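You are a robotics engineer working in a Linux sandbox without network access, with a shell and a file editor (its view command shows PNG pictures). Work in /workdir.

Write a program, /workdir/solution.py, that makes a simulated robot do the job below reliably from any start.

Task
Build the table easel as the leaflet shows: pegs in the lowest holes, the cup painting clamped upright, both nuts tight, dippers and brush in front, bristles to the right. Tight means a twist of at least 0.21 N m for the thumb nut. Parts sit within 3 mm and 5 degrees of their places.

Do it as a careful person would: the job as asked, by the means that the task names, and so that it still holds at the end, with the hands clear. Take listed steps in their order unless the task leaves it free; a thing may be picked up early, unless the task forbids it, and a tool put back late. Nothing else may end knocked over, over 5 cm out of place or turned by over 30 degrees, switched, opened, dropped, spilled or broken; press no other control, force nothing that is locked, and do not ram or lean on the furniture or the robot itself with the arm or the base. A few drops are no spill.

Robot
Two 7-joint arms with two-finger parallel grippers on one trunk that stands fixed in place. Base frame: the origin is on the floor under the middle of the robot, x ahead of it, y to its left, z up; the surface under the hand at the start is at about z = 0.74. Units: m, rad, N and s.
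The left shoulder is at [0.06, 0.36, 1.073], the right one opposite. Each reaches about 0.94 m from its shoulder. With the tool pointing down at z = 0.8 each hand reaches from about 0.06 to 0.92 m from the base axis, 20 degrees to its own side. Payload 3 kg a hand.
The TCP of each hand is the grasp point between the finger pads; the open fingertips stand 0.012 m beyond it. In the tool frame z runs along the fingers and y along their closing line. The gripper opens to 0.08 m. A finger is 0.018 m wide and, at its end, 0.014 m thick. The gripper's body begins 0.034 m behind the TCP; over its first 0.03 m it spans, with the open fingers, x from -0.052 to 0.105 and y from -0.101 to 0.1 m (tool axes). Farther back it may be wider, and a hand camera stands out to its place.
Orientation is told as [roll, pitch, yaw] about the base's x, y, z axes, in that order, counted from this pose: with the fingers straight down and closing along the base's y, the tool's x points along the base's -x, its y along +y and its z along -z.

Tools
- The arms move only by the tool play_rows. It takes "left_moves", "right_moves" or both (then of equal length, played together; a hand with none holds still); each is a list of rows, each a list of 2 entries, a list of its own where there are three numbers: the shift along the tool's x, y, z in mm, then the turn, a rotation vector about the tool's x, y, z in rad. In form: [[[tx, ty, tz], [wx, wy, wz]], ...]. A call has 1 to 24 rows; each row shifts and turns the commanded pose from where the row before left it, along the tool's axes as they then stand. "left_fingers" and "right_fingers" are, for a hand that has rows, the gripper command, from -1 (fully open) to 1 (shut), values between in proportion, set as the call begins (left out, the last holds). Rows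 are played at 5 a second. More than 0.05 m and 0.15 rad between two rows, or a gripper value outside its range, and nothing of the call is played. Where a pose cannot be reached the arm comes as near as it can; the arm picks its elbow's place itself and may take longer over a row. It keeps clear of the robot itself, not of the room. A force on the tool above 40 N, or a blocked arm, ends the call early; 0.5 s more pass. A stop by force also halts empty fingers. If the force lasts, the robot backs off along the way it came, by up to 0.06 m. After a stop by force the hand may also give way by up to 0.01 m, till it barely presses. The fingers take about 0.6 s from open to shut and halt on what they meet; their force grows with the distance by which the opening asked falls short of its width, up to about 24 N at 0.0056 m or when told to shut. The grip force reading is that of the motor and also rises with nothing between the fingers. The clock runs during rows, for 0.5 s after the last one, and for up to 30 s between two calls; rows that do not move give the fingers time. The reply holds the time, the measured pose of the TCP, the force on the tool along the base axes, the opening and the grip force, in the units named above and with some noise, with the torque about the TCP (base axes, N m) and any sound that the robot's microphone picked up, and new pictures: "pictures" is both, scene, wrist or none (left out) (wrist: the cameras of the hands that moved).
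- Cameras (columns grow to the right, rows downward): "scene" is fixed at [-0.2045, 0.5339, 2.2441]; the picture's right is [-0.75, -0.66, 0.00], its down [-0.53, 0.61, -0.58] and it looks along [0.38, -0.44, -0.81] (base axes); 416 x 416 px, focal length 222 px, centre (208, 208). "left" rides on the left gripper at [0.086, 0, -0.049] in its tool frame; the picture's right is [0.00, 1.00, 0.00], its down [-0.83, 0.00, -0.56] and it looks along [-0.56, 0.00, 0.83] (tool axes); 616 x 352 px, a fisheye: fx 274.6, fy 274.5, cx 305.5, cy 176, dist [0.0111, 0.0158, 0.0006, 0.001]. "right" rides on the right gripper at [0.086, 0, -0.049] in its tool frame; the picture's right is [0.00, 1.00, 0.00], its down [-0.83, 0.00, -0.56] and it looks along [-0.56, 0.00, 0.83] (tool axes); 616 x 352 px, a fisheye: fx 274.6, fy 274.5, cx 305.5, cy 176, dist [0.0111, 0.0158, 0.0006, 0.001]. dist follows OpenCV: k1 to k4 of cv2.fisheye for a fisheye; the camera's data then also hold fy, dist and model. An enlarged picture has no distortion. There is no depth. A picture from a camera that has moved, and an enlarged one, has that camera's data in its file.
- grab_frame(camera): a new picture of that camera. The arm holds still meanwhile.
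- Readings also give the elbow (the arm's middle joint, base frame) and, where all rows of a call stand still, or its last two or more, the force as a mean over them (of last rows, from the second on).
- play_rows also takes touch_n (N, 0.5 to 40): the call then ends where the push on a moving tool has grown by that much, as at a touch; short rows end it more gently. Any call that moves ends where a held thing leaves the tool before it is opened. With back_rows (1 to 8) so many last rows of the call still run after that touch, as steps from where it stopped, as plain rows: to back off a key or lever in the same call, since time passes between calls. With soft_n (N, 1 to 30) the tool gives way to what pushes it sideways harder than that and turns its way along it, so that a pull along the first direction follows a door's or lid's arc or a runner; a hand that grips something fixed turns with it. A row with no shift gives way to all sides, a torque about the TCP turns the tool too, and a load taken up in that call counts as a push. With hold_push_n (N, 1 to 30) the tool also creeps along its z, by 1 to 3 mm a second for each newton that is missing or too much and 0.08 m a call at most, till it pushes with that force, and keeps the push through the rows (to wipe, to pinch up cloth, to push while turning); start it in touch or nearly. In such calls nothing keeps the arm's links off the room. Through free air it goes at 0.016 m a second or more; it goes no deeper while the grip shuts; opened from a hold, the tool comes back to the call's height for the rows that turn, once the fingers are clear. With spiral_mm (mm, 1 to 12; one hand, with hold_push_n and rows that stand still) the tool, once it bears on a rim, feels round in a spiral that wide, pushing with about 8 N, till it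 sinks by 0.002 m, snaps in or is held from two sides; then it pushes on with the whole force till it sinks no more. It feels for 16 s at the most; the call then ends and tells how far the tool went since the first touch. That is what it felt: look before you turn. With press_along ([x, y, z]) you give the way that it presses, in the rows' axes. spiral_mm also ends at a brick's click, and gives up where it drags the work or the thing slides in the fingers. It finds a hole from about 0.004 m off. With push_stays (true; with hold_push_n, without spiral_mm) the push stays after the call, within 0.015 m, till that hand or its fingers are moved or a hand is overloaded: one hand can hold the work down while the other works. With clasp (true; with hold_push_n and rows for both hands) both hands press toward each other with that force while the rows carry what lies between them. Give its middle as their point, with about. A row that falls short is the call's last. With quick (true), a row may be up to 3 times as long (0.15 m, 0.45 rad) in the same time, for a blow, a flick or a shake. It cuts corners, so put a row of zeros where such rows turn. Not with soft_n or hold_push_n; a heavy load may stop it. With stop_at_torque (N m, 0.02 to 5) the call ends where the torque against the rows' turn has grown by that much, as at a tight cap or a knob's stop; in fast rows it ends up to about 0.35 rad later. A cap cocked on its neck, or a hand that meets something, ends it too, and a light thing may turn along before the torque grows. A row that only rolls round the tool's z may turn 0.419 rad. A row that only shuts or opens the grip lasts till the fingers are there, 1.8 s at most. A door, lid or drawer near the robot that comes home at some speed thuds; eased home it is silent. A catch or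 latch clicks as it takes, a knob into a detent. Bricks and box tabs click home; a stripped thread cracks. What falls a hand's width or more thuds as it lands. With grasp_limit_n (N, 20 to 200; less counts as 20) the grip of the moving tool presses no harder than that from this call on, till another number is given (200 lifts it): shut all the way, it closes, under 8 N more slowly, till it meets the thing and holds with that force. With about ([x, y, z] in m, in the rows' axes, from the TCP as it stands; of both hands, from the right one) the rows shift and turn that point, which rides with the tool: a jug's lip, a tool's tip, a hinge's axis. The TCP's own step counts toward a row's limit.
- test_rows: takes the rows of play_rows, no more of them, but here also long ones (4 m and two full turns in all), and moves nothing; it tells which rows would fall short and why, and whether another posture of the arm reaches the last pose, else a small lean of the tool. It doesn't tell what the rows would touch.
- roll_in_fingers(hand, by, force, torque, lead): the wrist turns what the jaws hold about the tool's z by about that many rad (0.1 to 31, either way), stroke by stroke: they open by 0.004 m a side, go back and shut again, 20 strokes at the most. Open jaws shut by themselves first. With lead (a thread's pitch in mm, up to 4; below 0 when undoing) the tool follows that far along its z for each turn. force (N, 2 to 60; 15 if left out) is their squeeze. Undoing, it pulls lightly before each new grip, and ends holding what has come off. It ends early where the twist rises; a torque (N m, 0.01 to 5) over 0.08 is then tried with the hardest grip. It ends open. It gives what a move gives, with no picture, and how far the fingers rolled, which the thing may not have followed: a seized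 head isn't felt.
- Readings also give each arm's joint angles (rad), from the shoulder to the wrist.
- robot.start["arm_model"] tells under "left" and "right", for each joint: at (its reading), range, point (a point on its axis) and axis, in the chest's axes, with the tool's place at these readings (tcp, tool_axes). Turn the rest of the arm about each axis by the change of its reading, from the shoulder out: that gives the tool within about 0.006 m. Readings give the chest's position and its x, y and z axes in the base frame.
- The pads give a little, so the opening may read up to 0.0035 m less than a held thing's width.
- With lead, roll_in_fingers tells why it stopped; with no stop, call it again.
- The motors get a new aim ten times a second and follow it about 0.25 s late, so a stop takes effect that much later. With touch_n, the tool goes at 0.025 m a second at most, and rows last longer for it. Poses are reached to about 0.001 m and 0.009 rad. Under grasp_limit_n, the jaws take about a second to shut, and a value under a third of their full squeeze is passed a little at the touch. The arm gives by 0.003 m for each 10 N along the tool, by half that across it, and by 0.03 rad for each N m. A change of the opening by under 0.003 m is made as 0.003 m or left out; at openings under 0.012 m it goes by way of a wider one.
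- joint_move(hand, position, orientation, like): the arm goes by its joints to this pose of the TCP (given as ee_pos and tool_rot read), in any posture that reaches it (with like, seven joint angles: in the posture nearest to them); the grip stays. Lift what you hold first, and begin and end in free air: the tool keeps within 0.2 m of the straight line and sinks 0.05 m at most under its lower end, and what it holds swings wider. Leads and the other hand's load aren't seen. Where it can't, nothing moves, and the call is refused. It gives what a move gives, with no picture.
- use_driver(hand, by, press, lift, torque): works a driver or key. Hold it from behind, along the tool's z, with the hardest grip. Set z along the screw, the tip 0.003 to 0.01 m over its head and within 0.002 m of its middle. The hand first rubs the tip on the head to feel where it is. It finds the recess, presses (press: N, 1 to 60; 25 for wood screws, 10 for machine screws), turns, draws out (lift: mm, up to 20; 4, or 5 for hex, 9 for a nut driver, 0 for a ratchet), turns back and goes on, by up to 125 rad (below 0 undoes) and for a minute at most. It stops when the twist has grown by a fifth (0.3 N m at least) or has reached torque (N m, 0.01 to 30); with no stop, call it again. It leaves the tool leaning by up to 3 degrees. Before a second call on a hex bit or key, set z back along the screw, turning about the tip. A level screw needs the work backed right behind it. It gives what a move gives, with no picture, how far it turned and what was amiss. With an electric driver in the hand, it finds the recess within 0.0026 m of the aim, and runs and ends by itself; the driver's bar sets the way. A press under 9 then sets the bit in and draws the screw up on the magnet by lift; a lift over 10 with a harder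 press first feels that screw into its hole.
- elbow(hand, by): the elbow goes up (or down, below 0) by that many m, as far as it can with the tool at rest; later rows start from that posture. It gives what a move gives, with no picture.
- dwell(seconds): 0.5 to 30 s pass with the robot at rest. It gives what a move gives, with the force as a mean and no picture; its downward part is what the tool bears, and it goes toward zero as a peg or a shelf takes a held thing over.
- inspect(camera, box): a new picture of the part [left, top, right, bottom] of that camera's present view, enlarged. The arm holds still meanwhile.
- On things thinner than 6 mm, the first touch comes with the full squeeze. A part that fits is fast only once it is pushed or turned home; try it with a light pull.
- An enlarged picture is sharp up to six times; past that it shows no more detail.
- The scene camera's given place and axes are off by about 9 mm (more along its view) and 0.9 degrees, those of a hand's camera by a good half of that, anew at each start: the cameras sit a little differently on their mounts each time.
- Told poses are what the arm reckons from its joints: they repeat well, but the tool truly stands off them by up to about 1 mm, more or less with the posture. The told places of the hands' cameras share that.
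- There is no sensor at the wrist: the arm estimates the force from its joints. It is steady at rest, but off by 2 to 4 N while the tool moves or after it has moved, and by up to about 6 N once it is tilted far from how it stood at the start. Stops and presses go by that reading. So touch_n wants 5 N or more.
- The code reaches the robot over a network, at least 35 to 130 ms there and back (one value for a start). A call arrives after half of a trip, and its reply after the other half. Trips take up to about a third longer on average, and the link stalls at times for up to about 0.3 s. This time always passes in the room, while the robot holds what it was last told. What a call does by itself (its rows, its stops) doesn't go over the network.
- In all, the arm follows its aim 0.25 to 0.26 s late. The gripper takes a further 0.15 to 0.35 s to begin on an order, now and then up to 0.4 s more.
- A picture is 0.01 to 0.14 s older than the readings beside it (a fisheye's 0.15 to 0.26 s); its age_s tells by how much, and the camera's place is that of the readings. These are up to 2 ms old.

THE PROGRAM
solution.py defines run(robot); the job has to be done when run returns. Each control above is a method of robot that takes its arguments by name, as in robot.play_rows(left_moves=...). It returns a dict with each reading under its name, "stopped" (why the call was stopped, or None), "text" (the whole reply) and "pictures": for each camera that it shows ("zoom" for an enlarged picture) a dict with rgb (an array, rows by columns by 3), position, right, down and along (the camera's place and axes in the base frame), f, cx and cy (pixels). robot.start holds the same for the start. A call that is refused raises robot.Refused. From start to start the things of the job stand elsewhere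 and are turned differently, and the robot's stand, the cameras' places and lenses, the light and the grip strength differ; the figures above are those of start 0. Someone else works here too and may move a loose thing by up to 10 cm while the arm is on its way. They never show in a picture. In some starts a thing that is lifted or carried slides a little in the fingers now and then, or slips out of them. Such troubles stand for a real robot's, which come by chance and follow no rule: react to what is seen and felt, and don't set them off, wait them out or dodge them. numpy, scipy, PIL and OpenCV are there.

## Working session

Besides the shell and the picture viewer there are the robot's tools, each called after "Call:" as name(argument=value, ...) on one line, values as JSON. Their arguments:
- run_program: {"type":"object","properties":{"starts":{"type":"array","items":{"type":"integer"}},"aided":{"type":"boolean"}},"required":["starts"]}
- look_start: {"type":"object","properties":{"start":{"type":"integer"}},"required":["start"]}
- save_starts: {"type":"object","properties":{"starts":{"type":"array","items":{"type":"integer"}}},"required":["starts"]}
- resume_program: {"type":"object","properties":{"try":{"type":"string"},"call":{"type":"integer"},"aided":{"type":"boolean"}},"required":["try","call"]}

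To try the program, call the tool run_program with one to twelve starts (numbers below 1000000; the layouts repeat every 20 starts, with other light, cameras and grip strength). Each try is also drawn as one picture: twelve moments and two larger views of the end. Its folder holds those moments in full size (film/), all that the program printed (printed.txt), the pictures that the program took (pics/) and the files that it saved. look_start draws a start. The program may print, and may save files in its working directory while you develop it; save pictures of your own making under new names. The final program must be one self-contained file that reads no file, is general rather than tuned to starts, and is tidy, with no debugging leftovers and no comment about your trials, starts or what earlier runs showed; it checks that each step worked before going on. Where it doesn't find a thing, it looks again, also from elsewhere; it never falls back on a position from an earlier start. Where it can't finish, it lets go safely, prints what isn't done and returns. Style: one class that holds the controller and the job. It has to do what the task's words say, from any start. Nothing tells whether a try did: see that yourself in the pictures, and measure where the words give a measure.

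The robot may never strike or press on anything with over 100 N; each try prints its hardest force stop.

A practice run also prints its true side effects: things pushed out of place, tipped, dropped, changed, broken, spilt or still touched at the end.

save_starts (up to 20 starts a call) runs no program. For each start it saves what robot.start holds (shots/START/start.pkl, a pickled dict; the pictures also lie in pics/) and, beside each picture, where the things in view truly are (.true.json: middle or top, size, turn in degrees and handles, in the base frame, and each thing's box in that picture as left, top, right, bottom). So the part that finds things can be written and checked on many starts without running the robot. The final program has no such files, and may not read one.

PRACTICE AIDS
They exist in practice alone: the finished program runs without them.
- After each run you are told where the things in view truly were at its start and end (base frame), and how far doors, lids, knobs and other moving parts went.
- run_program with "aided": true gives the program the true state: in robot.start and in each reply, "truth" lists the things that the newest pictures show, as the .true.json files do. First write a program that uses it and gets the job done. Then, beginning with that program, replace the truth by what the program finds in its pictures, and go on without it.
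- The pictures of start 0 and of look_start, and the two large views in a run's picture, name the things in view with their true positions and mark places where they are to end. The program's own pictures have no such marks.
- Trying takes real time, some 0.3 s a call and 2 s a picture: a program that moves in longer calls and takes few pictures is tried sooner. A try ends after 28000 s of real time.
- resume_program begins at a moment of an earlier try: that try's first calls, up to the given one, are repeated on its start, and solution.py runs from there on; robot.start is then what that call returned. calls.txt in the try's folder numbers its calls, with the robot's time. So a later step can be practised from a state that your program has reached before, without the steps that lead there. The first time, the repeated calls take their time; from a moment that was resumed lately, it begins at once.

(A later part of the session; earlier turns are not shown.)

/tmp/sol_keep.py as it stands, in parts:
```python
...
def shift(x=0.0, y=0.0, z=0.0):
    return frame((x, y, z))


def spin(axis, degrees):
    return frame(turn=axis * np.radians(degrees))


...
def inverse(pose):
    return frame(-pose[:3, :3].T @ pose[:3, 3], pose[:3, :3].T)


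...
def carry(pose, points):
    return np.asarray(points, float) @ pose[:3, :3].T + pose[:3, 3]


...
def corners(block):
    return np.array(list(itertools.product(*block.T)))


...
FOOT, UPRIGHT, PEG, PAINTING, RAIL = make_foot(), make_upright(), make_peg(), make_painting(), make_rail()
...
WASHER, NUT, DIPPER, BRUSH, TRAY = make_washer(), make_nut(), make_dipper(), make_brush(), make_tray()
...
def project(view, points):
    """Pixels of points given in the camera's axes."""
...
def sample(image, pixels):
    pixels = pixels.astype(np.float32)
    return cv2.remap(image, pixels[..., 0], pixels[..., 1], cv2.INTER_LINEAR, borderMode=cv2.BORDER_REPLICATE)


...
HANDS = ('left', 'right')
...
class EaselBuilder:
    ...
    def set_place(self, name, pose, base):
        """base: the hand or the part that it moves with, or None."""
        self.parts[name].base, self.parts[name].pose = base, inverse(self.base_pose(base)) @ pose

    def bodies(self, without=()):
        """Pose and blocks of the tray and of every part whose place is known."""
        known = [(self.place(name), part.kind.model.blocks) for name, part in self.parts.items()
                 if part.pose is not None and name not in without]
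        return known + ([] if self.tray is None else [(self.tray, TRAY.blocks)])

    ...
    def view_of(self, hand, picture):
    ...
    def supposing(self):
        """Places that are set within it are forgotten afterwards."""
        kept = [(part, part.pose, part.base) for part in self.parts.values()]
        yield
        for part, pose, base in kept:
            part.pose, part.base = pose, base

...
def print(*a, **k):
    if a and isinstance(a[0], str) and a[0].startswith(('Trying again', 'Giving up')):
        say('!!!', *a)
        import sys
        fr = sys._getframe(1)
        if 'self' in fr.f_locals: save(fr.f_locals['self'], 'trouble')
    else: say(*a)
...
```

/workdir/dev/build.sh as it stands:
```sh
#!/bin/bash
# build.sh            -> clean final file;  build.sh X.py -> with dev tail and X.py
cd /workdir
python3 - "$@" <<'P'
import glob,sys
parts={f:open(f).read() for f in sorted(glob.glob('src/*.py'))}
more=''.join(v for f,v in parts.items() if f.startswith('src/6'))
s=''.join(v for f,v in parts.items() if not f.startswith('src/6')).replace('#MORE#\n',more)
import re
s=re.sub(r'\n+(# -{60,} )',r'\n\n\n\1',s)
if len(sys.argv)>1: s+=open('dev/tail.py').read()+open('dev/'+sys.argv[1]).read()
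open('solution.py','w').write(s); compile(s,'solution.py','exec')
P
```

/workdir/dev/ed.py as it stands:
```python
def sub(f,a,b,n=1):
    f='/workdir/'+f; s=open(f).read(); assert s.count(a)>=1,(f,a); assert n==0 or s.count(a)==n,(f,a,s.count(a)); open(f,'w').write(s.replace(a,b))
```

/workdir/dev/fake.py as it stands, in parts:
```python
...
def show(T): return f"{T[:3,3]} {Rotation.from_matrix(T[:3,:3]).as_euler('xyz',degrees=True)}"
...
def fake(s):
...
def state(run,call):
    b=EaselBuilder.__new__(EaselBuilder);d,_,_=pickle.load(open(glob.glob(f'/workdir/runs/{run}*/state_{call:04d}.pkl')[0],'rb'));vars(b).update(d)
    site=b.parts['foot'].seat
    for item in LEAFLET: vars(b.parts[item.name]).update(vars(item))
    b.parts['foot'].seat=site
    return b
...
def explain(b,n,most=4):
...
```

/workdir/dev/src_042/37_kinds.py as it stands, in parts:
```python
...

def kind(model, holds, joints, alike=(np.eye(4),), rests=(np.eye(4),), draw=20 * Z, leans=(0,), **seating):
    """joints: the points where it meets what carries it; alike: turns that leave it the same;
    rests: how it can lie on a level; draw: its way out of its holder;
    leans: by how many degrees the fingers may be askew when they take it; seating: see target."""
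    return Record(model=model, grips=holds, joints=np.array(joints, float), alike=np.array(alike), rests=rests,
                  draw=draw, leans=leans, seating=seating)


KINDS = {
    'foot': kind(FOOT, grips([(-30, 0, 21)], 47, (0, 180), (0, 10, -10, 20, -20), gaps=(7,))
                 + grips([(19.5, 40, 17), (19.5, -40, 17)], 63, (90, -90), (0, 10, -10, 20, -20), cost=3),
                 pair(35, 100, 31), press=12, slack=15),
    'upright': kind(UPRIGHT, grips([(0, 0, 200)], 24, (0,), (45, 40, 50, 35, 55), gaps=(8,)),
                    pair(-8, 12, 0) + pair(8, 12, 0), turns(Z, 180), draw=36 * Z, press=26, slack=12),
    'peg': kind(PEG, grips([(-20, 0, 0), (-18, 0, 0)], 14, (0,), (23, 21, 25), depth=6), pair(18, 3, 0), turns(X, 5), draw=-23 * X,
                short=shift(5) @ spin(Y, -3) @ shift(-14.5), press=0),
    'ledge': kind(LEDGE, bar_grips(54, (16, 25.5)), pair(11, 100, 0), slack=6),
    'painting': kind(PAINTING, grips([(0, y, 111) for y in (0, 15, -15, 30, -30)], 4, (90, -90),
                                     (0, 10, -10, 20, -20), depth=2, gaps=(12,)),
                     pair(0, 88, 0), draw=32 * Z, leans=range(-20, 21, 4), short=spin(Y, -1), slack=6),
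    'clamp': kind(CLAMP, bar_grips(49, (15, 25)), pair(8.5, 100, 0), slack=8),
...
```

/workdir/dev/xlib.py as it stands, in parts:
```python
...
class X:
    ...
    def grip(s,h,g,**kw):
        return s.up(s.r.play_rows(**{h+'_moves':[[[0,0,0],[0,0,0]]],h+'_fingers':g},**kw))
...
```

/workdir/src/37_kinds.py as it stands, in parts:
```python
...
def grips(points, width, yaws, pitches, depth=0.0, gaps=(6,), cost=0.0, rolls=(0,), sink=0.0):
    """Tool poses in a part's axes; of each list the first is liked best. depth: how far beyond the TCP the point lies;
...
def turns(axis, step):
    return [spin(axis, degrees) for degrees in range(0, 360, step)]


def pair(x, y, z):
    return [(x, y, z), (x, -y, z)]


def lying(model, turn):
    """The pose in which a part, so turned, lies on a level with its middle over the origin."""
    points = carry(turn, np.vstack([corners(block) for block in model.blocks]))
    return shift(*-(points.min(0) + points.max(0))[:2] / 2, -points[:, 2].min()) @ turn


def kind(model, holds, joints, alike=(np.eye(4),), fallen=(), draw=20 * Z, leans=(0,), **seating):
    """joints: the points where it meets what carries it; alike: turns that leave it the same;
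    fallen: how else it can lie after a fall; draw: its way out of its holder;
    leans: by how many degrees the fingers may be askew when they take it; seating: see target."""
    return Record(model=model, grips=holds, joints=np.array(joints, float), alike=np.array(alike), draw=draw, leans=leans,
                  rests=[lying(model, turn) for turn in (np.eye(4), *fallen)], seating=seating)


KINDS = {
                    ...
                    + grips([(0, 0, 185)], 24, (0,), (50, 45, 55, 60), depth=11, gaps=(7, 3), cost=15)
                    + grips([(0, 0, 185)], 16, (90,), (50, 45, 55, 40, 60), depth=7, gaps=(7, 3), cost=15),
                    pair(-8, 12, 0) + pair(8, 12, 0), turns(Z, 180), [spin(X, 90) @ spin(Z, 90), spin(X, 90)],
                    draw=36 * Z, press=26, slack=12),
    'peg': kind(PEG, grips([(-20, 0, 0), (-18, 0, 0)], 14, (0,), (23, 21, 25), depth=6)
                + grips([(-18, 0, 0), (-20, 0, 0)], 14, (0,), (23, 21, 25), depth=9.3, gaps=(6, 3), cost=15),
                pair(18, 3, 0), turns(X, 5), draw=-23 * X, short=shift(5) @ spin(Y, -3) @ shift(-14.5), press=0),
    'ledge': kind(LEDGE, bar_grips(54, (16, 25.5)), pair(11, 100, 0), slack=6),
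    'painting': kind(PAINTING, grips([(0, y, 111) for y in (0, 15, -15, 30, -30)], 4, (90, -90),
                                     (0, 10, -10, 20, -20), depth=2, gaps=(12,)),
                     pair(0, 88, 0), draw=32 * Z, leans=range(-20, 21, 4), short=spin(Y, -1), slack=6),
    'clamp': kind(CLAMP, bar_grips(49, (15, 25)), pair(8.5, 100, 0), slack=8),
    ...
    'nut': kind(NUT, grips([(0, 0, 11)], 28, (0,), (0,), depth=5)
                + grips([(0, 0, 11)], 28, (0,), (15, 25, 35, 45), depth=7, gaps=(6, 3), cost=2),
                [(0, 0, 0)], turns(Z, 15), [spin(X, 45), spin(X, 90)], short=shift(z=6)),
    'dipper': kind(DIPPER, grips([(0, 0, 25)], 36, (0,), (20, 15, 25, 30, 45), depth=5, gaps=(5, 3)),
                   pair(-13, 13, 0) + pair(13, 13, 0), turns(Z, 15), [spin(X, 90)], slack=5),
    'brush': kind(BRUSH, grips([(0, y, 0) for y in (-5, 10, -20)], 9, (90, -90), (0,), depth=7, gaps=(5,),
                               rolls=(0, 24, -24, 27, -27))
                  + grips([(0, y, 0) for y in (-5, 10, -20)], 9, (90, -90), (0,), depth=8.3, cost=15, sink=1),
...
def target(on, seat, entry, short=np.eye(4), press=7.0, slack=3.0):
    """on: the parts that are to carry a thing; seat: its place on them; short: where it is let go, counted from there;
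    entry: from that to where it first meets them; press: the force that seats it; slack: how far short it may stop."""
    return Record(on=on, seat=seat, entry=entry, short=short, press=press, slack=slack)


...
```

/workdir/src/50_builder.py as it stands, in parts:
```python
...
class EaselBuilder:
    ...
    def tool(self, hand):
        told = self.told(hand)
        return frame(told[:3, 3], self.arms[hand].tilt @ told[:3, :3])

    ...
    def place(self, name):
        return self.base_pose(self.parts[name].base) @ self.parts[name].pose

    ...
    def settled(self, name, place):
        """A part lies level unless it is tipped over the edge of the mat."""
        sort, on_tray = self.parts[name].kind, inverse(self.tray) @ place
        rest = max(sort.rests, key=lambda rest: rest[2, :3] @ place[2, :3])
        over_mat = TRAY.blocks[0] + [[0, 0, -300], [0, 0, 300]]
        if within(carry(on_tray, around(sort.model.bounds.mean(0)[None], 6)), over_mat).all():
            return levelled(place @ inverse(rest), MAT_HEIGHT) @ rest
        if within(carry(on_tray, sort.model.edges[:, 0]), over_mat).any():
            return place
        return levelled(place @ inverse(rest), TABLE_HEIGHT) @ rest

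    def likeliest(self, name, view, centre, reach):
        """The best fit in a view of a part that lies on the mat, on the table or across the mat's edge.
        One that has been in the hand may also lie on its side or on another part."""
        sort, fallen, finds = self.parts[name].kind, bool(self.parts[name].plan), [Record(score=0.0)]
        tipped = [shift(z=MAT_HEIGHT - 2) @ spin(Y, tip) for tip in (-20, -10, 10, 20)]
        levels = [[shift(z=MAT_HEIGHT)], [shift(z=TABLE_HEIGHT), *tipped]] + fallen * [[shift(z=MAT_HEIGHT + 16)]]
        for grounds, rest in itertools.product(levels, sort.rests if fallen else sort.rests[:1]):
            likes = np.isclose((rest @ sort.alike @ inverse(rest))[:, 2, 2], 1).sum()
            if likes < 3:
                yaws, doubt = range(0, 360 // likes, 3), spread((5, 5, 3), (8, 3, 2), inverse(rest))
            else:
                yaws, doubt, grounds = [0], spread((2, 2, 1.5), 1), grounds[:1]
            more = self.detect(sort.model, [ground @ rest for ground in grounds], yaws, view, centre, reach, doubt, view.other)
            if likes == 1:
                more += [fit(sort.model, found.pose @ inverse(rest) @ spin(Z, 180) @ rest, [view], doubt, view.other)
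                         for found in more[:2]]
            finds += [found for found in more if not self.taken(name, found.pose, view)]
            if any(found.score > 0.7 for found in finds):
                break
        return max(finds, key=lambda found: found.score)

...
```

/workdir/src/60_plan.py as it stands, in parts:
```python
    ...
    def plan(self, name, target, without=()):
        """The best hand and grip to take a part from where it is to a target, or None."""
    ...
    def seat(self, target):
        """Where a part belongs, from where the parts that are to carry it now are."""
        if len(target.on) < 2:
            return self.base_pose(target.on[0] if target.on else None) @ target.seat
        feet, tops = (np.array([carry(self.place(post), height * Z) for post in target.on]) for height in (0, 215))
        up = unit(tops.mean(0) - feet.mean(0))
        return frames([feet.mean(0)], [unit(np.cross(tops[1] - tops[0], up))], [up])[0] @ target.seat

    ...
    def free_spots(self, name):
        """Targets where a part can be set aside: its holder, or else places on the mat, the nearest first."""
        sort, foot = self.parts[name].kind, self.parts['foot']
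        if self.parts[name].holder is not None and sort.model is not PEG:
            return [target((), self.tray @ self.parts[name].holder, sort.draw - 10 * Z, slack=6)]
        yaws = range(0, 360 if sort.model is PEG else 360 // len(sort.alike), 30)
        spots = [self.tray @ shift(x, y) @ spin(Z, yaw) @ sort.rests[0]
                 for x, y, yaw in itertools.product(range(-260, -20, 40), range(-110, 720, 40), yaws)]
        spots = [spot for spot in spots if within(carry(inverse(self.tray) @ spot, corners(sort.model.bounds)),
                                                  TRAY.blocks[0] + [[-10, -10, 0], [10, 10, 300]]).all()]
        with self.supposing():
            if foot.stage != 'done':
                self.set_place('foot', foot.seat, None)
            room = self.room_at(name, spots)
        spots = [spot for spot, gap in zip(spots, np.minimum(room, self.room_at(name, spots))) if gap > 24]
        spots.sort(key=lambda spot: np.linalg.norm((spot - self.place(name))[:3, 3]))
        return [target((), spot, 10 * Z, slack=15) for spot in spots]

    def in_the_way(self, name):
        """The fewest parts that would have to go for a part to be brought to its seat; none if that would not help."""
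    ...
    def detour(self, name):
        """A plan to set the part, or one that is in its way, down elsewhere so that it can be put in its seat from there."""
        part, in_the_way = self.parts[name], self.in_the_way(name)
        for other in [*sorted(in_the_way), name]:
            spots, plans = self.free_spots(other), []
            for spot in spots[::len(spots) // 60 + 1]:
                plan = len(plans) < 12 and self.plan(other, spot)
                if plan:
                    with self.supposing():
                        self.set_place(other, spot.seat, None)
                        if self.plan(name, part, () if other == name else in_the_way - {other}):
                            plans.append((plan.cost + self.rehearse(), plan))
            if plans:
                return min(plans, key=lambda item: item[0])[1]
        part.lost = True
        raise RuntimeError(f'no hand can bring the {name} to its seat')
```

View /tmp/a.png

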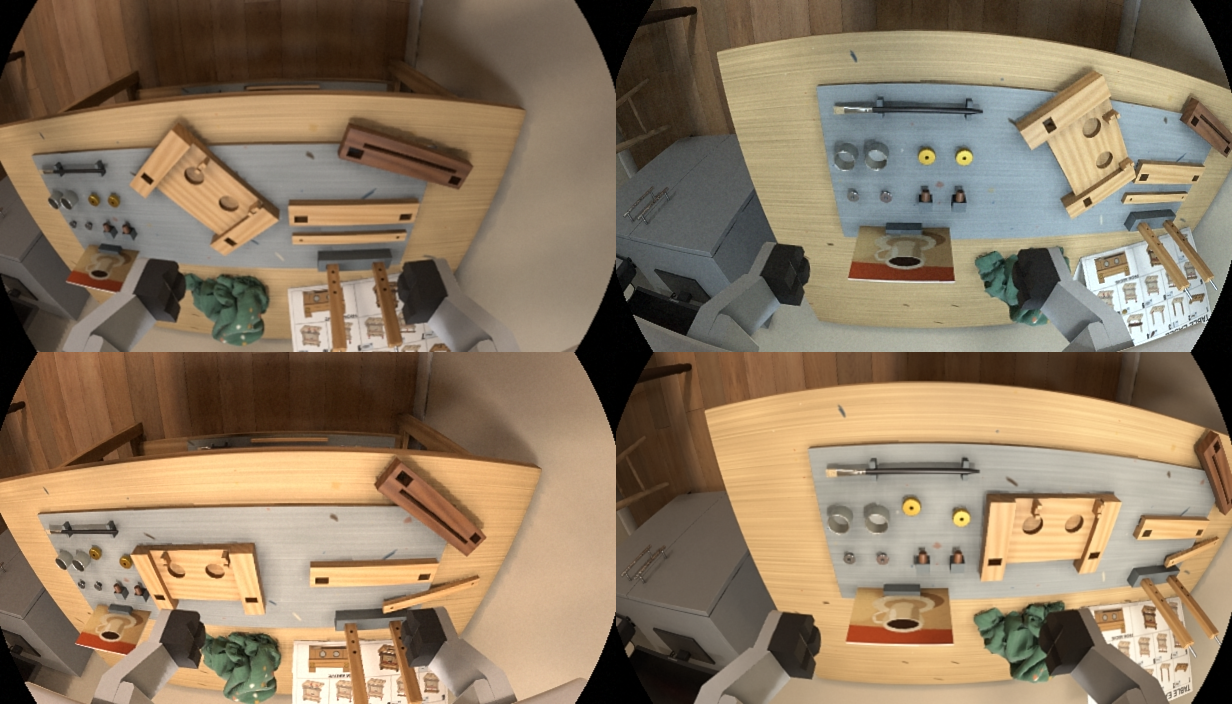

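```bash
cd /workdir; python3 - <<'E'
exec(open('/workdir/dev/ed.py').read())
K='src/37_kinds.py'
sub(K,'''def kind(model, holds, joints, alike=(np.eye(4),), fallen=(), draw=20 * Z, leans=(0,), **seating):
    """joints: the points where it meets what carries it; alike: turns that leave it the same;
    fallen: how else it can lie after a fall; draw: its way out of its holder;
    leans: by how many degrees the fingers may be askew when they take it; seating: see target."""
    return Record(model=model, grips=holds, joints=np.array(joints, float), alike=np.array(alike), draw=draw, leans=leans,
                  rests=[lying(model, turn) for turn in (np.eye(4), *fallen)], seating=seating)

''','''def kind(model, holds, joints, alike=(np.eye(4),), rests=(np.eye(4),), draw=20 * Z, leans=(0,), **seating):
    """joints: the points where it meets what carries it; alike: turns that leave it the same;
    rests: the turns in which it can lie on a level, the usual one first; draw: its way out of its holder;
    leans: by how many degrees the fingers may be askew when they take it; seating: see target."""
    return Record(model=model, grips=holds, joints=np.array(joints, float), alike=np.array(alike), draw=draw, leans=leans,
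                  rests=[lying(model, turn) for turn in rests], seating=seating)


def rest_of(sort, place):
    return max(sort.rests, key=lambda rest: rest[2, :3] @ place[2, :3])


def likes_of(sort, rest):
    """In how many headings a part that lies so looks the same."""
    return np.isclose((rest @ sort.alike @ inverse(rest))[:, 2, 2], 1).sum()


# Grips that cost 15 suit a part that has fallen; those that cost 30 only serve to lay it down more handily.
ACROSS = (90, -90, 70, -70, 110, -110)
''')
sub(K,'''depth=7, gaps=(7, 3), cost=15),
                    pair(-8''','''depth=7, gaps=(7, 3), cost=15)
                    + grips([(0, 0, z) for z in (110, 70, 160, 25)], 24, (0,), ACROSS, depth=7.5, gaps=(7, 3), cost=30)
                    + grips([(0, 0, z) for z in (110, 70, 160, 25)], 16, (90,), ACROSS, depth=7.5, gaps=(7, 3), cost=30),
                    pair(-8''')
sub(K,'''depth=9.3, gaps=(6, 3), cost=15),
''','''depth=9.3, gaps=(6, 3), cost=15)
                + grips([(-9, 0, 0), (-15, 0, 0)], 14, (0, 180), (0, 20, -20), depth=9.3, gaps=(6, 3), cost=30)
                + grips([(1, 0, 0)], 38, (90, -90), (0, 20, -20), depth=9.3, gaps=(5, 3), cost=30),
''')
sub(K,"pair(0, 88, 0), draw=32 * Z, leans=range(-20, 21, 4), short=spin(Y, -1), slack=6),","pair(0, 88, 0), rests=[spin(Y, 90)], draw=32 * Z, leans=range(-20, 21, 4),\n                     short=spin(Y, -1), slack=6),")
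sub(K,'''depth=7, gaps=(6, 3), cost=2),
                [(0, 0, 0)], turns(Z, 15), [spin(X, 45), spin(X, 90)], short''','''depth=7, gaps=(6, 3), cost=2)
                + grips([(0, 0, 11)], 28, (0,), (-45, -25, *ACROSS), depth=7, gaps=(6, 3), cost=30),
                [(0, 0, 0)], turns(Z, 15), turns(X, 45)[:3], short''')
sub(K,'''depth=5, gaps=(5, 3)),
                   pair(-13, 13, 0) + pair(13, 13, 0), turns(Z, 15), [spin(X, 90)], slack=5),''','''depth=5, gaps=(5, 3))
                   + grips([(0, 0, 15)], 36, (0,), ACROSS, depth=5, gaps=(5, 3), cost=30)
                   + grips([(0, 0, 15)], 30, (0, 180), (0,), depth=5, gaps=(5, 3), cost=30, rolls=(90, -90)),
                   pair(-13, 13, 0) + pair(13, 13, 0), turns(Z, 15), turns(X, 90)[:2], slack=5),''')
B='src/50_builder.py'
sub(B,'''        rest = max(sort.rests, key=lambda rest: rest[2, :3] @ place[2, :3])
        over_mat = TRAY.blocks[0] + [[0, 0, -300], [0, 0, 300]]
''','''        rest, over_mat = rest_of(sort, place), TRAY.blocks[0] + [[0, 0, -300], [0, 0, 300]]
''')
sub(B,"likes = np.isclose((rest @ sort.alike @ inverse(rest))[:, 2, 2], 1).sum()","likes = likes_of(sort, rest)")
P='src/60_plan.py'
sub(P,'''        """Targets where a part can be set aside: its holder, or else places on the mat, the nearest first."""
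        sort, foot = self.parts[name].kind, self.parts['foot']
        if self.parts[name].holder is not None and sort.model is not PEG:
            return [target((), self.tray @ self.parts[name].holder, sort.draw - 10 * Z, slack=6)]
        yaws = range(0, 360 if sort.model is PEG else 360 // len(sort.alike), 30)
        spots = [self.tray @ shift(x, y) @ spin(Z, yaw) @ sort.rests[0]
''','''        """Targets on the mat where a part can be laid down the way it lies now, the nearest first."""
        sort, foot = self.parts[name].kind, self.parts['foot']
        rest = rest_of(sort, self.place(name))
        yaws = range(0, 360 // likes_of(sort, rest), 30)
        spots = [self.tray @ shift(x, y) @ spin(Z, yaw) @ rest
''')
sub(P,"return [target((), spot, 10 * Z, slack=15) for spot in spots]","return [target((), spot, 10 * spot[2, :3], slack=15) for spot in spots]")
sub(P,"for spot in spots[::len(spots) // 60 + 1]:","for spot in spots[::len(spots) // 150 * 6 + 1]:")
E
grep -n "ACROSS = " -B3 -A3 src/37_kinds.py
cat > /tmp/t3.py <<'E'
import warnings,sys;warnings.simplefilter('ignore')
exec(open('/workdir/dev/fake.py').read())
C=[(144,153,'right peg'),(154,139,'right peg'),(145,134,'right peg'),(152,174,'left peg'),(143,147,'right peg'),(146,118,'left upright'),(147,103,'left upright'),(148,140,'left upright'),(158,113,'left upright'),(155,459,'left nut'),(155,538,'left dipper')]
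for s,c,n in eval(sys.argv[1]):
    b=state(f'046_start{s}',c);b.missed=[];t=time.time()
    print('==',s,n,'spots',len(b.free_spots(n)),'in way',b.in_the_way(n))
    try:
        p=b.plan(n,b.parts[n]) or b.detour(n);print('   ',p.name,p.hand,f'{p.cost:.0f}',p.grip.width,p.tool[:3,2],'to',show(inverse(b.tray)@b.seat(p.target)),f'{time.time()-t:.0f}s',flush=True)
    except RuntimeError as e: print('   ',e,f'{time.time()-t:.0f}s');explain(b,n,2)
E
(python3 /tmp/t3.py 'C[::2]' > /tmp/o1 &  sleep 3; timeout 560 python3 /tmp/t3.py 'C[1::2]' > /tmp/o2; wait); cat /tmp/o1 /tmp/o2
```

```text
50-
51-
52-# Grips that cost 15 suit a part that has fallen; those that cost 30 only serve to lay it down more handily.
53:ACROSS = (90, -90, 70, -70, 110, -110)
54-
55-KINDS = {
56-    'foot': kind(FOOT, grips([(-30, 0, 21)], 47, (0, 180), (0, 10, -10, 20, -20), gaps=(7,))
== 144 right peg spots 222 in way set()
    right peg right 48 14 [ 0.34  0.06 -0.94] to [-140.96  217.99   49.44] [-0.35 -0.16 31.08] 4s
== 145 right peg spots 163 in way set()
    no hand can bring the right peg to its seat 14s
right peg [747.99 -69.13 759.  ] [  0.     0.   -11.82] x [ 0.98 -0.2   0.  ] z [0. 0. 1.] tray [-133.64  116.21    7.  ]
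  left w38 o48 d9.3 dir [-0.02 -0.09 -1.  ] take inf give inf strain 1.35 [(0.5, 'wrist2', 'right upright'), (0.6, 'fing', 'left nut'), (1.2, 'fing', 'tray'), (7.9, 'wrist1', 'right upright')]
  left w38 o44 d9.3 dir [-0.02 -0.09 -1.  ] take inf give inf strain 1.35 [(0.3, 'fing', 'left nut'), (0.5, 'wrist2', 'right upright'), (7.9, 'wrist1', 'right upright')]
  right w38 o48 d9.3 dir [ 0.  0. -1.] take 10 give inf strain 0.15 [(0.7, 'fing', 'left nut'), (1.2, 'fing', 'tray')]
  right w38 o44 d9.3 dir [ 0.  0. -1.] take 12 give inf strain 0.15 [(0.4, 'fing', 'left nut')]
== 143 right peg spots 203 in way set()
    no hand can bring the right peg to its seat 16s
right peg [723.97 -68.88 773.48] [-0.24 -1.54 30.4 ] x [0.86 0.51 0.03] z [-0.03 -0.01  1.  ] tray [-169.87  220.09   21.48]
  left w14 o26 d9.3 dir [ 0.03  0.01 -1.  ] take inf give inf strain 0.84 [(-10.4, 'wrist1', 'right upright'), (-7.9, 'fing', 'foot'), (-6.7, 'blackbox', 'right upright'), (-6.4, 'fing', 'foot')]
  left w14 o26 d9.3 dir [ 0.03  0.01 -1.  ] take inf give inf strain 0.84 [(-17.7, 'stalk', 'right upright'), (-10.4, 'wrist1', 'right upright'), (-7.9, 'fing', 'foot'), (-6.4, 'fing', 'foot')]
  right w14 o26 d9.3 dir [ 0.03  0.01 -1.  ] take inf give inf strain 0.00 [(-7.9, 'fing', 'foot'), (-6.7, 'blackbox', 'right upright'), (-6.4, 'fing', 'foot'), (-1.5, 'wrist1', 'right upright')]
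  right w14 o26 d9.3 dir [ 0.03  0.01 -1.  ] take inf give inf strain 0.56 [(-17.7, 'stalk', 'right upright'), (-7.9, 'fing', 'foot'), (-6.4, 'fing', 'foot'), (-1.5, 'wrist1', 'right upright')]
== 147 left upright spots 13 in way set()
    no hand can bring the left upright to its seat 3s
left upright [763.95 161.1  760.  ] [176.74 -90.     0.  ] x [-0.  0.  1.] z [ 1.   -0.06  0.  ] tray [-130.81  450.5     8.  ]
  left w24 o38 d7.5 dir [ 0.34 -0.02 -0.94] take 13 give inf strain 0.81 [(0.7, 'fing', 'tray'), (0.7, 'fing', 'tray')]
  left w24 o30 d7.5 dir [ 0.34 -0.02 -0.94] take 13 give inf strain 0.81 [(0.7, 'fing', 'tray'), (0.7, 'fing', 'tray')]
  right w24 o38 d7.5 dir [ 0.34 -0.02 -0.94] take inf give inf strain 2.21 [(0.7, 'fing', 'tray'), (0.7, 'fing', 'tray'), (5.4, 'camera', 'foot')]
  right w24 o30 d7.5 dir [ 0.34 -0.02 -0.94] take inf give inf strain 2.21 [(0.7, 'fing', 'tray'), (0.7, 'fing', 'tray'), (5.4, 'camera', 'foot')]
== 158 left upright spots 6 in way set()
    no hand can bring the left upright to its seat 2s
left upright [828.2  426.38 760.  ] [ 88.31 -90.     0.  ] x [0. 0. 1.] z [-0.03 -1.    0.  ] tray [-50.84 687.77   8.  ]
  left w24 o38 d7.5 dir [-0. -0. -1.] take inf give inf strain 0.59 [(-8.5, 'fing', 'rail'), (-7.4, 'fing', 'tray'), (-4.5, 'fing', 'tray'), (5.5, 'body2', 'room')]
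  left w24 o30 d7.5 dir [-0. -0. -1.] take inf give inf strain 0.59 [(-8.5, 'fing', 'rail'), (-7.3, 'fing', 'tray'), (-4.5, 'fing', 'tray'), (5.5, 'body2', 'room')]
  right w24 o38 d11 dir [ 0.01  0.5  -0.87] take inf give inf strain 3.66 [(-9.4, 'fing', 'rail'), (2.6, 'fing', 'tray'), (2.6, 'fing', 'tray'), (4.1, 'body2', 'room')]
  right w24 o30 d11 dir [ 0.01  0.5  -0.87] take inf give inf strain 3.66 [(-9.4, 'fing', 'rail'), (2.6, 'fing', 'tray'), (2.6, 'fing', 'tray'), (4.1, 'body2', 'room')]
== 155 left dipper spots 730 in way set()
    left dipper right 30 36 [ 0. -0. -1.] to [-147.5   -17.01   18.  ] [90.  0. 30.] 6s
== 154 right peg spots 70 in way set()
    no hand can bring the right peg to its seat 42s
right peg [721.45 -59.12 759.  ] [ 0.    0.   18.44] x [0.95 0.32 0.  ] z [0. 0. 1.] tray [-176.01  138.1     7.  ]
  left w38 o48 d9.3 dir [ 0. -0. -1.] take 5 give inf strain 0.89 []
  left w38 o44 d9.3 dir [ 0. -0. -1.] take 5 give inf strain 0.89 []
  right w38 o48 d9.3 dir [-0.  0. -1.] take 0 give inf strain 0.00 []
  right w38 o44 d9.3 dir [-0.  0. -1.] take 0 give inf strain 0.00 []
== 152 left peg spots 153 in way set()
    no hand can bring the left peg to its seat 12s
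left peg [678.43  34.85 770.04] [ -4.8  -16.67  15.41] x [0.92 0.25 0.29] z [-0.3   0.    0.95] tray [-211.76  237.32   18.04]
  left w14 o20 d9.3 dir [-0.06 -0.01 -1.  ] take inf give inf strain 0.00 [(-5.6, 'fing', 'foot'), (-5.5, 'fing', 'foot'), (2.2, 'fing', 'foot')]
  left w14 o20 d9.3 dir [-0.06 -0.01 -1.  ] take inf give inf strain 0.00 [(-5.6, 'fing', 'foot'), (-5.5, 'fing', 'foot'), (2.2, 'fing', 'foot')]
  right w14 o20 d9.3 dir [-0.06 -0.01 -1.  ] take inf give inf strain 0.00 [(-5.6, 'fing', 'foot'), (-5.5, 'fing', 'foot'), (-3.2, 'wrist1', 'right upright'), (2.2, 'fing', 'foot')]
  right w14 o20 d9.3 dir [-0.06 -0.01 -1.  ] take inf give inf strain 0.00 [(-5.6, 'fing', 'foot'), (-5.5, 'fing', 'foot'), (-3.2, 'wrist1', 'right upright'), (2.2, 'fing', 'foot')]
== 146 left upright spots 6 in way set()
    left upright left 33 24 [-0. -0. -1.] to [-220.   731.5    8. ] [ 90. -90.   0.] 3s
== 148 left upright spots 8 in way set()
    no hand can bring the left upright to its seat 2s
left upright [684.49 319.77 764.  ] [90.    0.    7.94] x [0.99 0.14 0.  ] z [ 0.14 -0.99  0.  ] tray [-202.7  574.    12. ]
  left w16 o22 d7.5 dir [-0. -0. -1.] take inf give inf strain 0.00 [(-3.3, 'fing', 'clamp')]
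  left w16 o22 d7.5 dir [-0.  0. -1.] take inf give inf strain 1.04 [(-3.3, 'fing', 'clamp')]
  right w16 o22 d7 dir [-0.07  0.5  -0.87] take inf give inf strain 1.18 [(-12.9, 'wrist1', 'right upright'), (-6.4, 'fing', 'foot'), (-0.7, 'fing', 'foot')]
  right w16 o22 d7 dir [-0.08  0.57 -0.82] take inf give inf strain 1.19 [(-35.9, 'wrist1', 'right upright'), (-6.3, 'fing', 'foot'), (0.1, 'fing', 'foot'), (2.7, 'fing', 'tray')]
== 155 left nut spots 668 in way set()
    no hand can bring the left nut to its seat 3s
left nut [ 633.98 -172.34  757.66] [45.    0.   77.81] x [0.21 0.98 0.  ] z [ 0.69 -0.15  0.71] tray [-240.15   75.16    5.66]
  left w28 o40 d7 dir [ 0. -0. -1.] take inf give 1 strain 0.99 [(-3.0, 'fing', 'tray'), (-2.3, 'fing', 'brush')]
  left w28 o34 d7 dir [ 0. -0. -1.] take inf give 1 strain 0.99 [(-3.0, 'fing', 'tray'), (-1.8, 'fing', 'brush')]
  right w28 o40 d7 dir [ 0. -0. -1.] take inf give 0 strain 0.00 [(-3.0, 'fing', 'tray'), (-2.3, 'fing', 'brush')]
  right w28 o34 d7 dir [ 0. -0. -1.] take inf give 0 strain 0.00 [(-3.0, 'fing', 'tray'), (-1.8, 'fing', 'brush')]
```

```bash
cd /workdir; cat > /tmp/t4.py <<'E'
import warnings,sys;warnings.simplefilter('ignore')
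exec(open('/workdir/dev/fake.py').read())
def top(b,extra=()):
    im=np.full((1100,2200,3),255,np.uint8);T=inverse(b.tray)
    def dr(P,blocks,col):
        for bl in blocks:
            c=carry(T@P,corners(bl));u=np.c_[(850-c[:,1])*2,(130-c[:,0])*2].astype(np.int32)
            cv2.polylines(im,[cv2.convexHull(u)],True,col,2)
    for P,bl in b.bodies(): dr(P,bl,(0,0,0))
    for P,bl,col in extra: dr(P,bl,col)
    return cv2.resize(im,None,fx=.4,fy=.4,interpolation=cv2.INTER_AREA)
if __name__=='__main__':
  ims=[]
  for s,c,n in [(154,139,'right peg'),(145,134,'right peg'),(147,103,'left upright'),(148,140,'left upright'),(158,113,'left upright'),(146,118,'left upright')]:
    b=state(f'046_start{s}',c);b.missed=[];part=b.parts[n];ex=[(b.place(n),part.kind.model.blocks,(255,0,0))]
    for sp in b.free_spots(n)[:80]:
        with b.supposing():
            b.set_place(n,sp.seat,None);p2=b.plan(n,part)
        ex.append((sp.seat,part.kind.model.blocks,(0,200,0) if p2 else (0,0,255)))
    ims.append(top(b,ex))
  cv2.imwrite('/tmp/a.png',np.vstack([np.hstack(ims[i:i+2]) for i in (0,2,4)]))
E
python3 /tmp/t4.py
```

```text
(no output)
```

View /tmp/a.png

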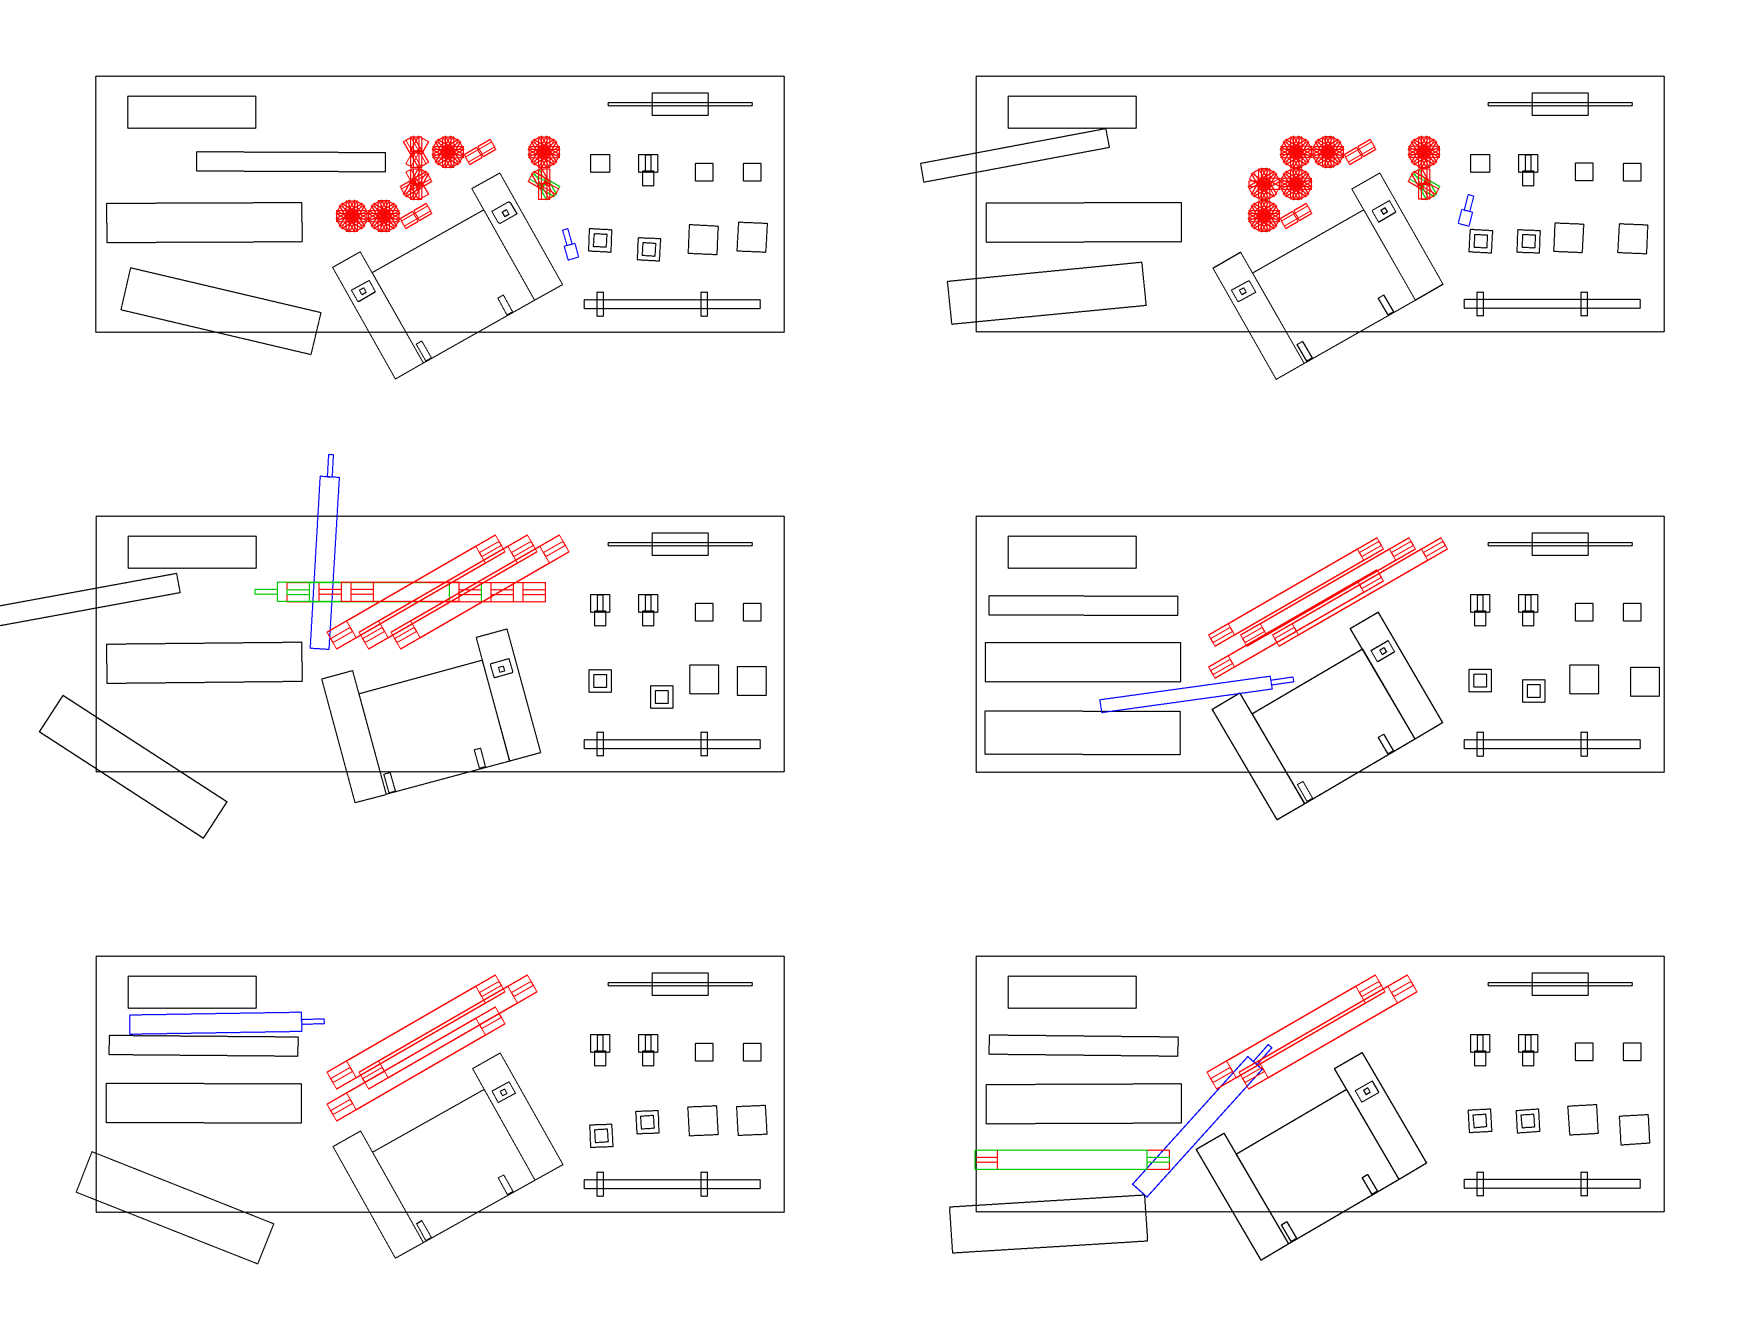

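```bash
cd /workdir; cat > /tmp/t5.py <<'E'
exec(open('/workdir/dev/fake.py').read())
ims=[]
for s in range(20):
    b=fake(s);out=[]
    xs,ys=np.arange(200,-520,-4.),np.arange(1100,-560,-4.)
    grid=np.stack(np.broadcast_arrays(xs[:,None],ys[None],-12.),-1)
    for h in HANDS:
        v=b.view_of(h,b.arms[h].picture);px=project(v,carry(inverse(v.camera)@b.tray,grid));out.append(sample(v.image,px)**2)
    im=np.ascontiguousarray((np.where((ys>250)[None,:,None],out[0],out[1])[...,::-1]*255).astype(np.uint8))
    P=lambda x,y:(int((1100-y)/4),int((200-x)/4))
    cv2.rectangle(im,P(0,860),P(-330,-260),(0,0,255),1);cv2.putText(im,str(s),(5,15),0,.5,(0,255,255))
    ims.append(im)
cv2.imwrite('/tmp/a.png',np.vstack([np.hstack(ims[i:i+4]) for i in range(0,20,4)]))
E
python3 /tmp/t5.py
```

```text
(no output)
```

View /tmp/a.png

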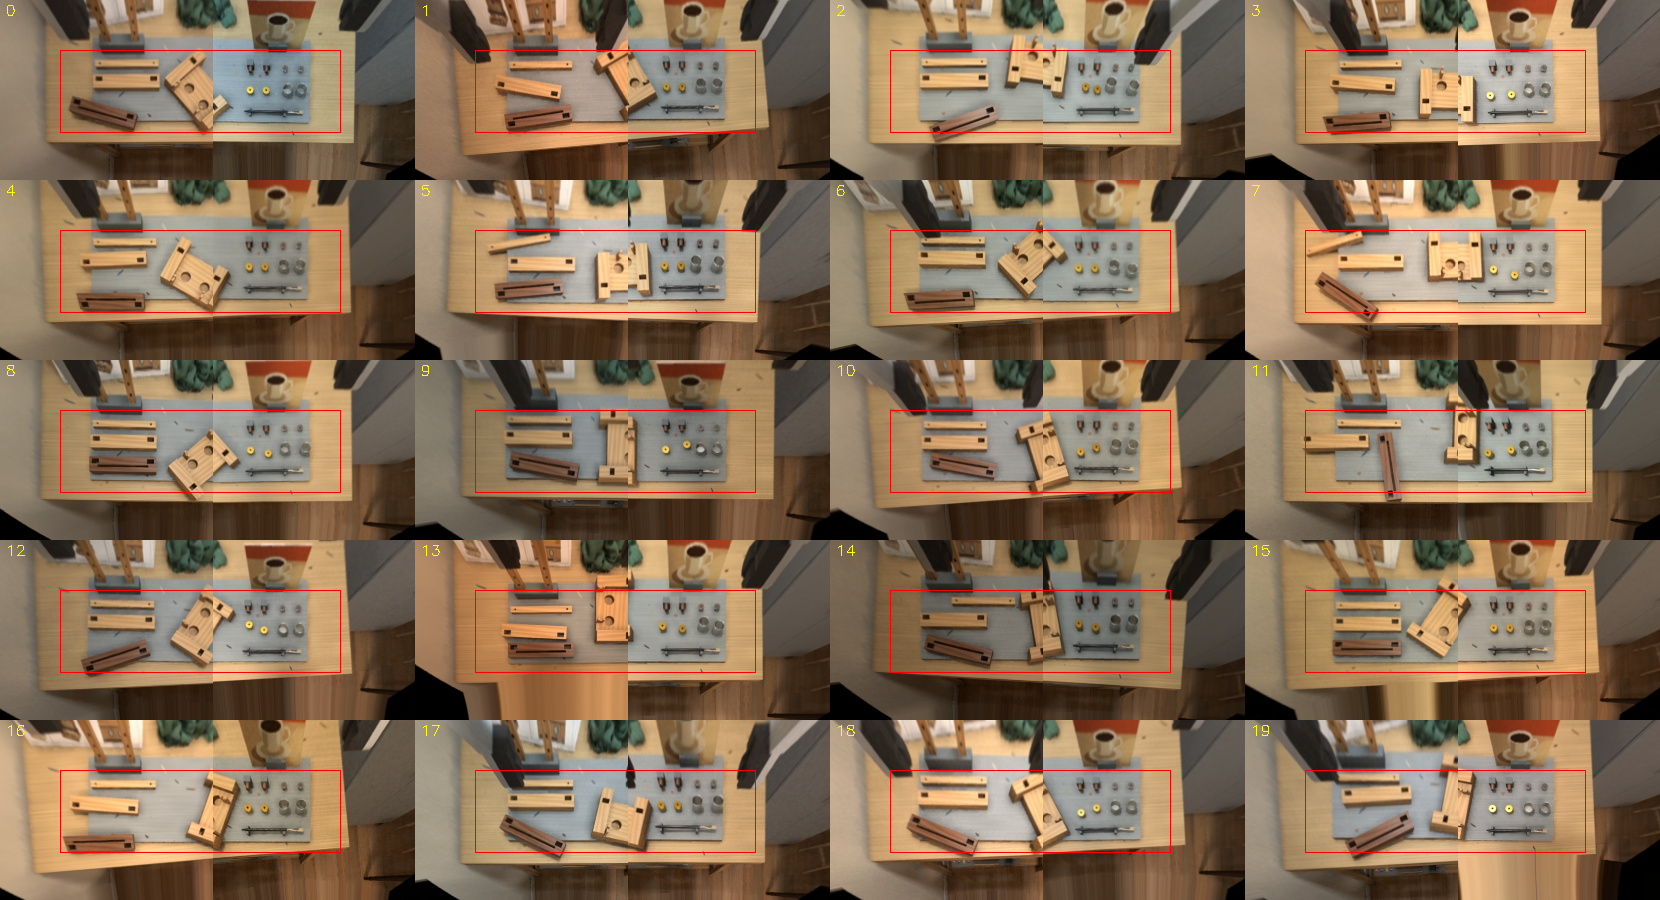

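```bash
cd /workdir; ls; ls src dev; wc -l src/*.py; cat dev/build.sh
```

```text
dev
pics
runs
shots
solution.py
src
start0
dev:
build.sh
d1.py
e1.py
e2.py
e3.py
e4.py
e5.py
ed.py
fake.py
g.sh
hand.py
l.sh
meas.py
mk.sh
n1.py
off.py
p1.py
rect.py
sheet.py
sites.pkl
sol_040.py
sol_042.py
src_042
tail.py
v.py
x.py
xlib.py

src:
10_geometry.py
20_parts.py
30_vision.py
31_search.py
35_arm.py
37_kinds.py
50_builder.py
60_plan.py
62_handle.py
64_steps.py
  172 src/10_geometry.py
   83 src/20_parts.py
  134 src/30_vision.py
   47 src/31_search.py
  134 src/35_arm.py
  128 src/37_kinds.py
  519 src/50_builder.py
  152 src/60_plan.py
  186 src/62_handle.py
  107 src/64_steps.py
 1662 total
#!/bin/bash
# build.sh            -> clean final file;  build.sh X.py -> with dev tail and X.py
cd /workdir
python3 - "$@" <<'P'
import glob,sys
parts={f:open(f).read() for f in sorted(glob.glob('src/*.py'))}
more=''.join(v for f,v in parts.items() if f.startswith('src/6'))
s=''.join(v for f,v in parts.items() if not f.startswith('src/6')).replace('#MORE#\n',more)
import re
s=re.sub(r'\n+(# -{60,} )',r'\n\n\n\1',s)
if len(sys.argv)>1: s+=open('dev/tail.py').read()+open('dev/'+sys.argv[1]).read()
open('solution.py','w').write(s); compile(s,'solution.py','exec')
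P
```

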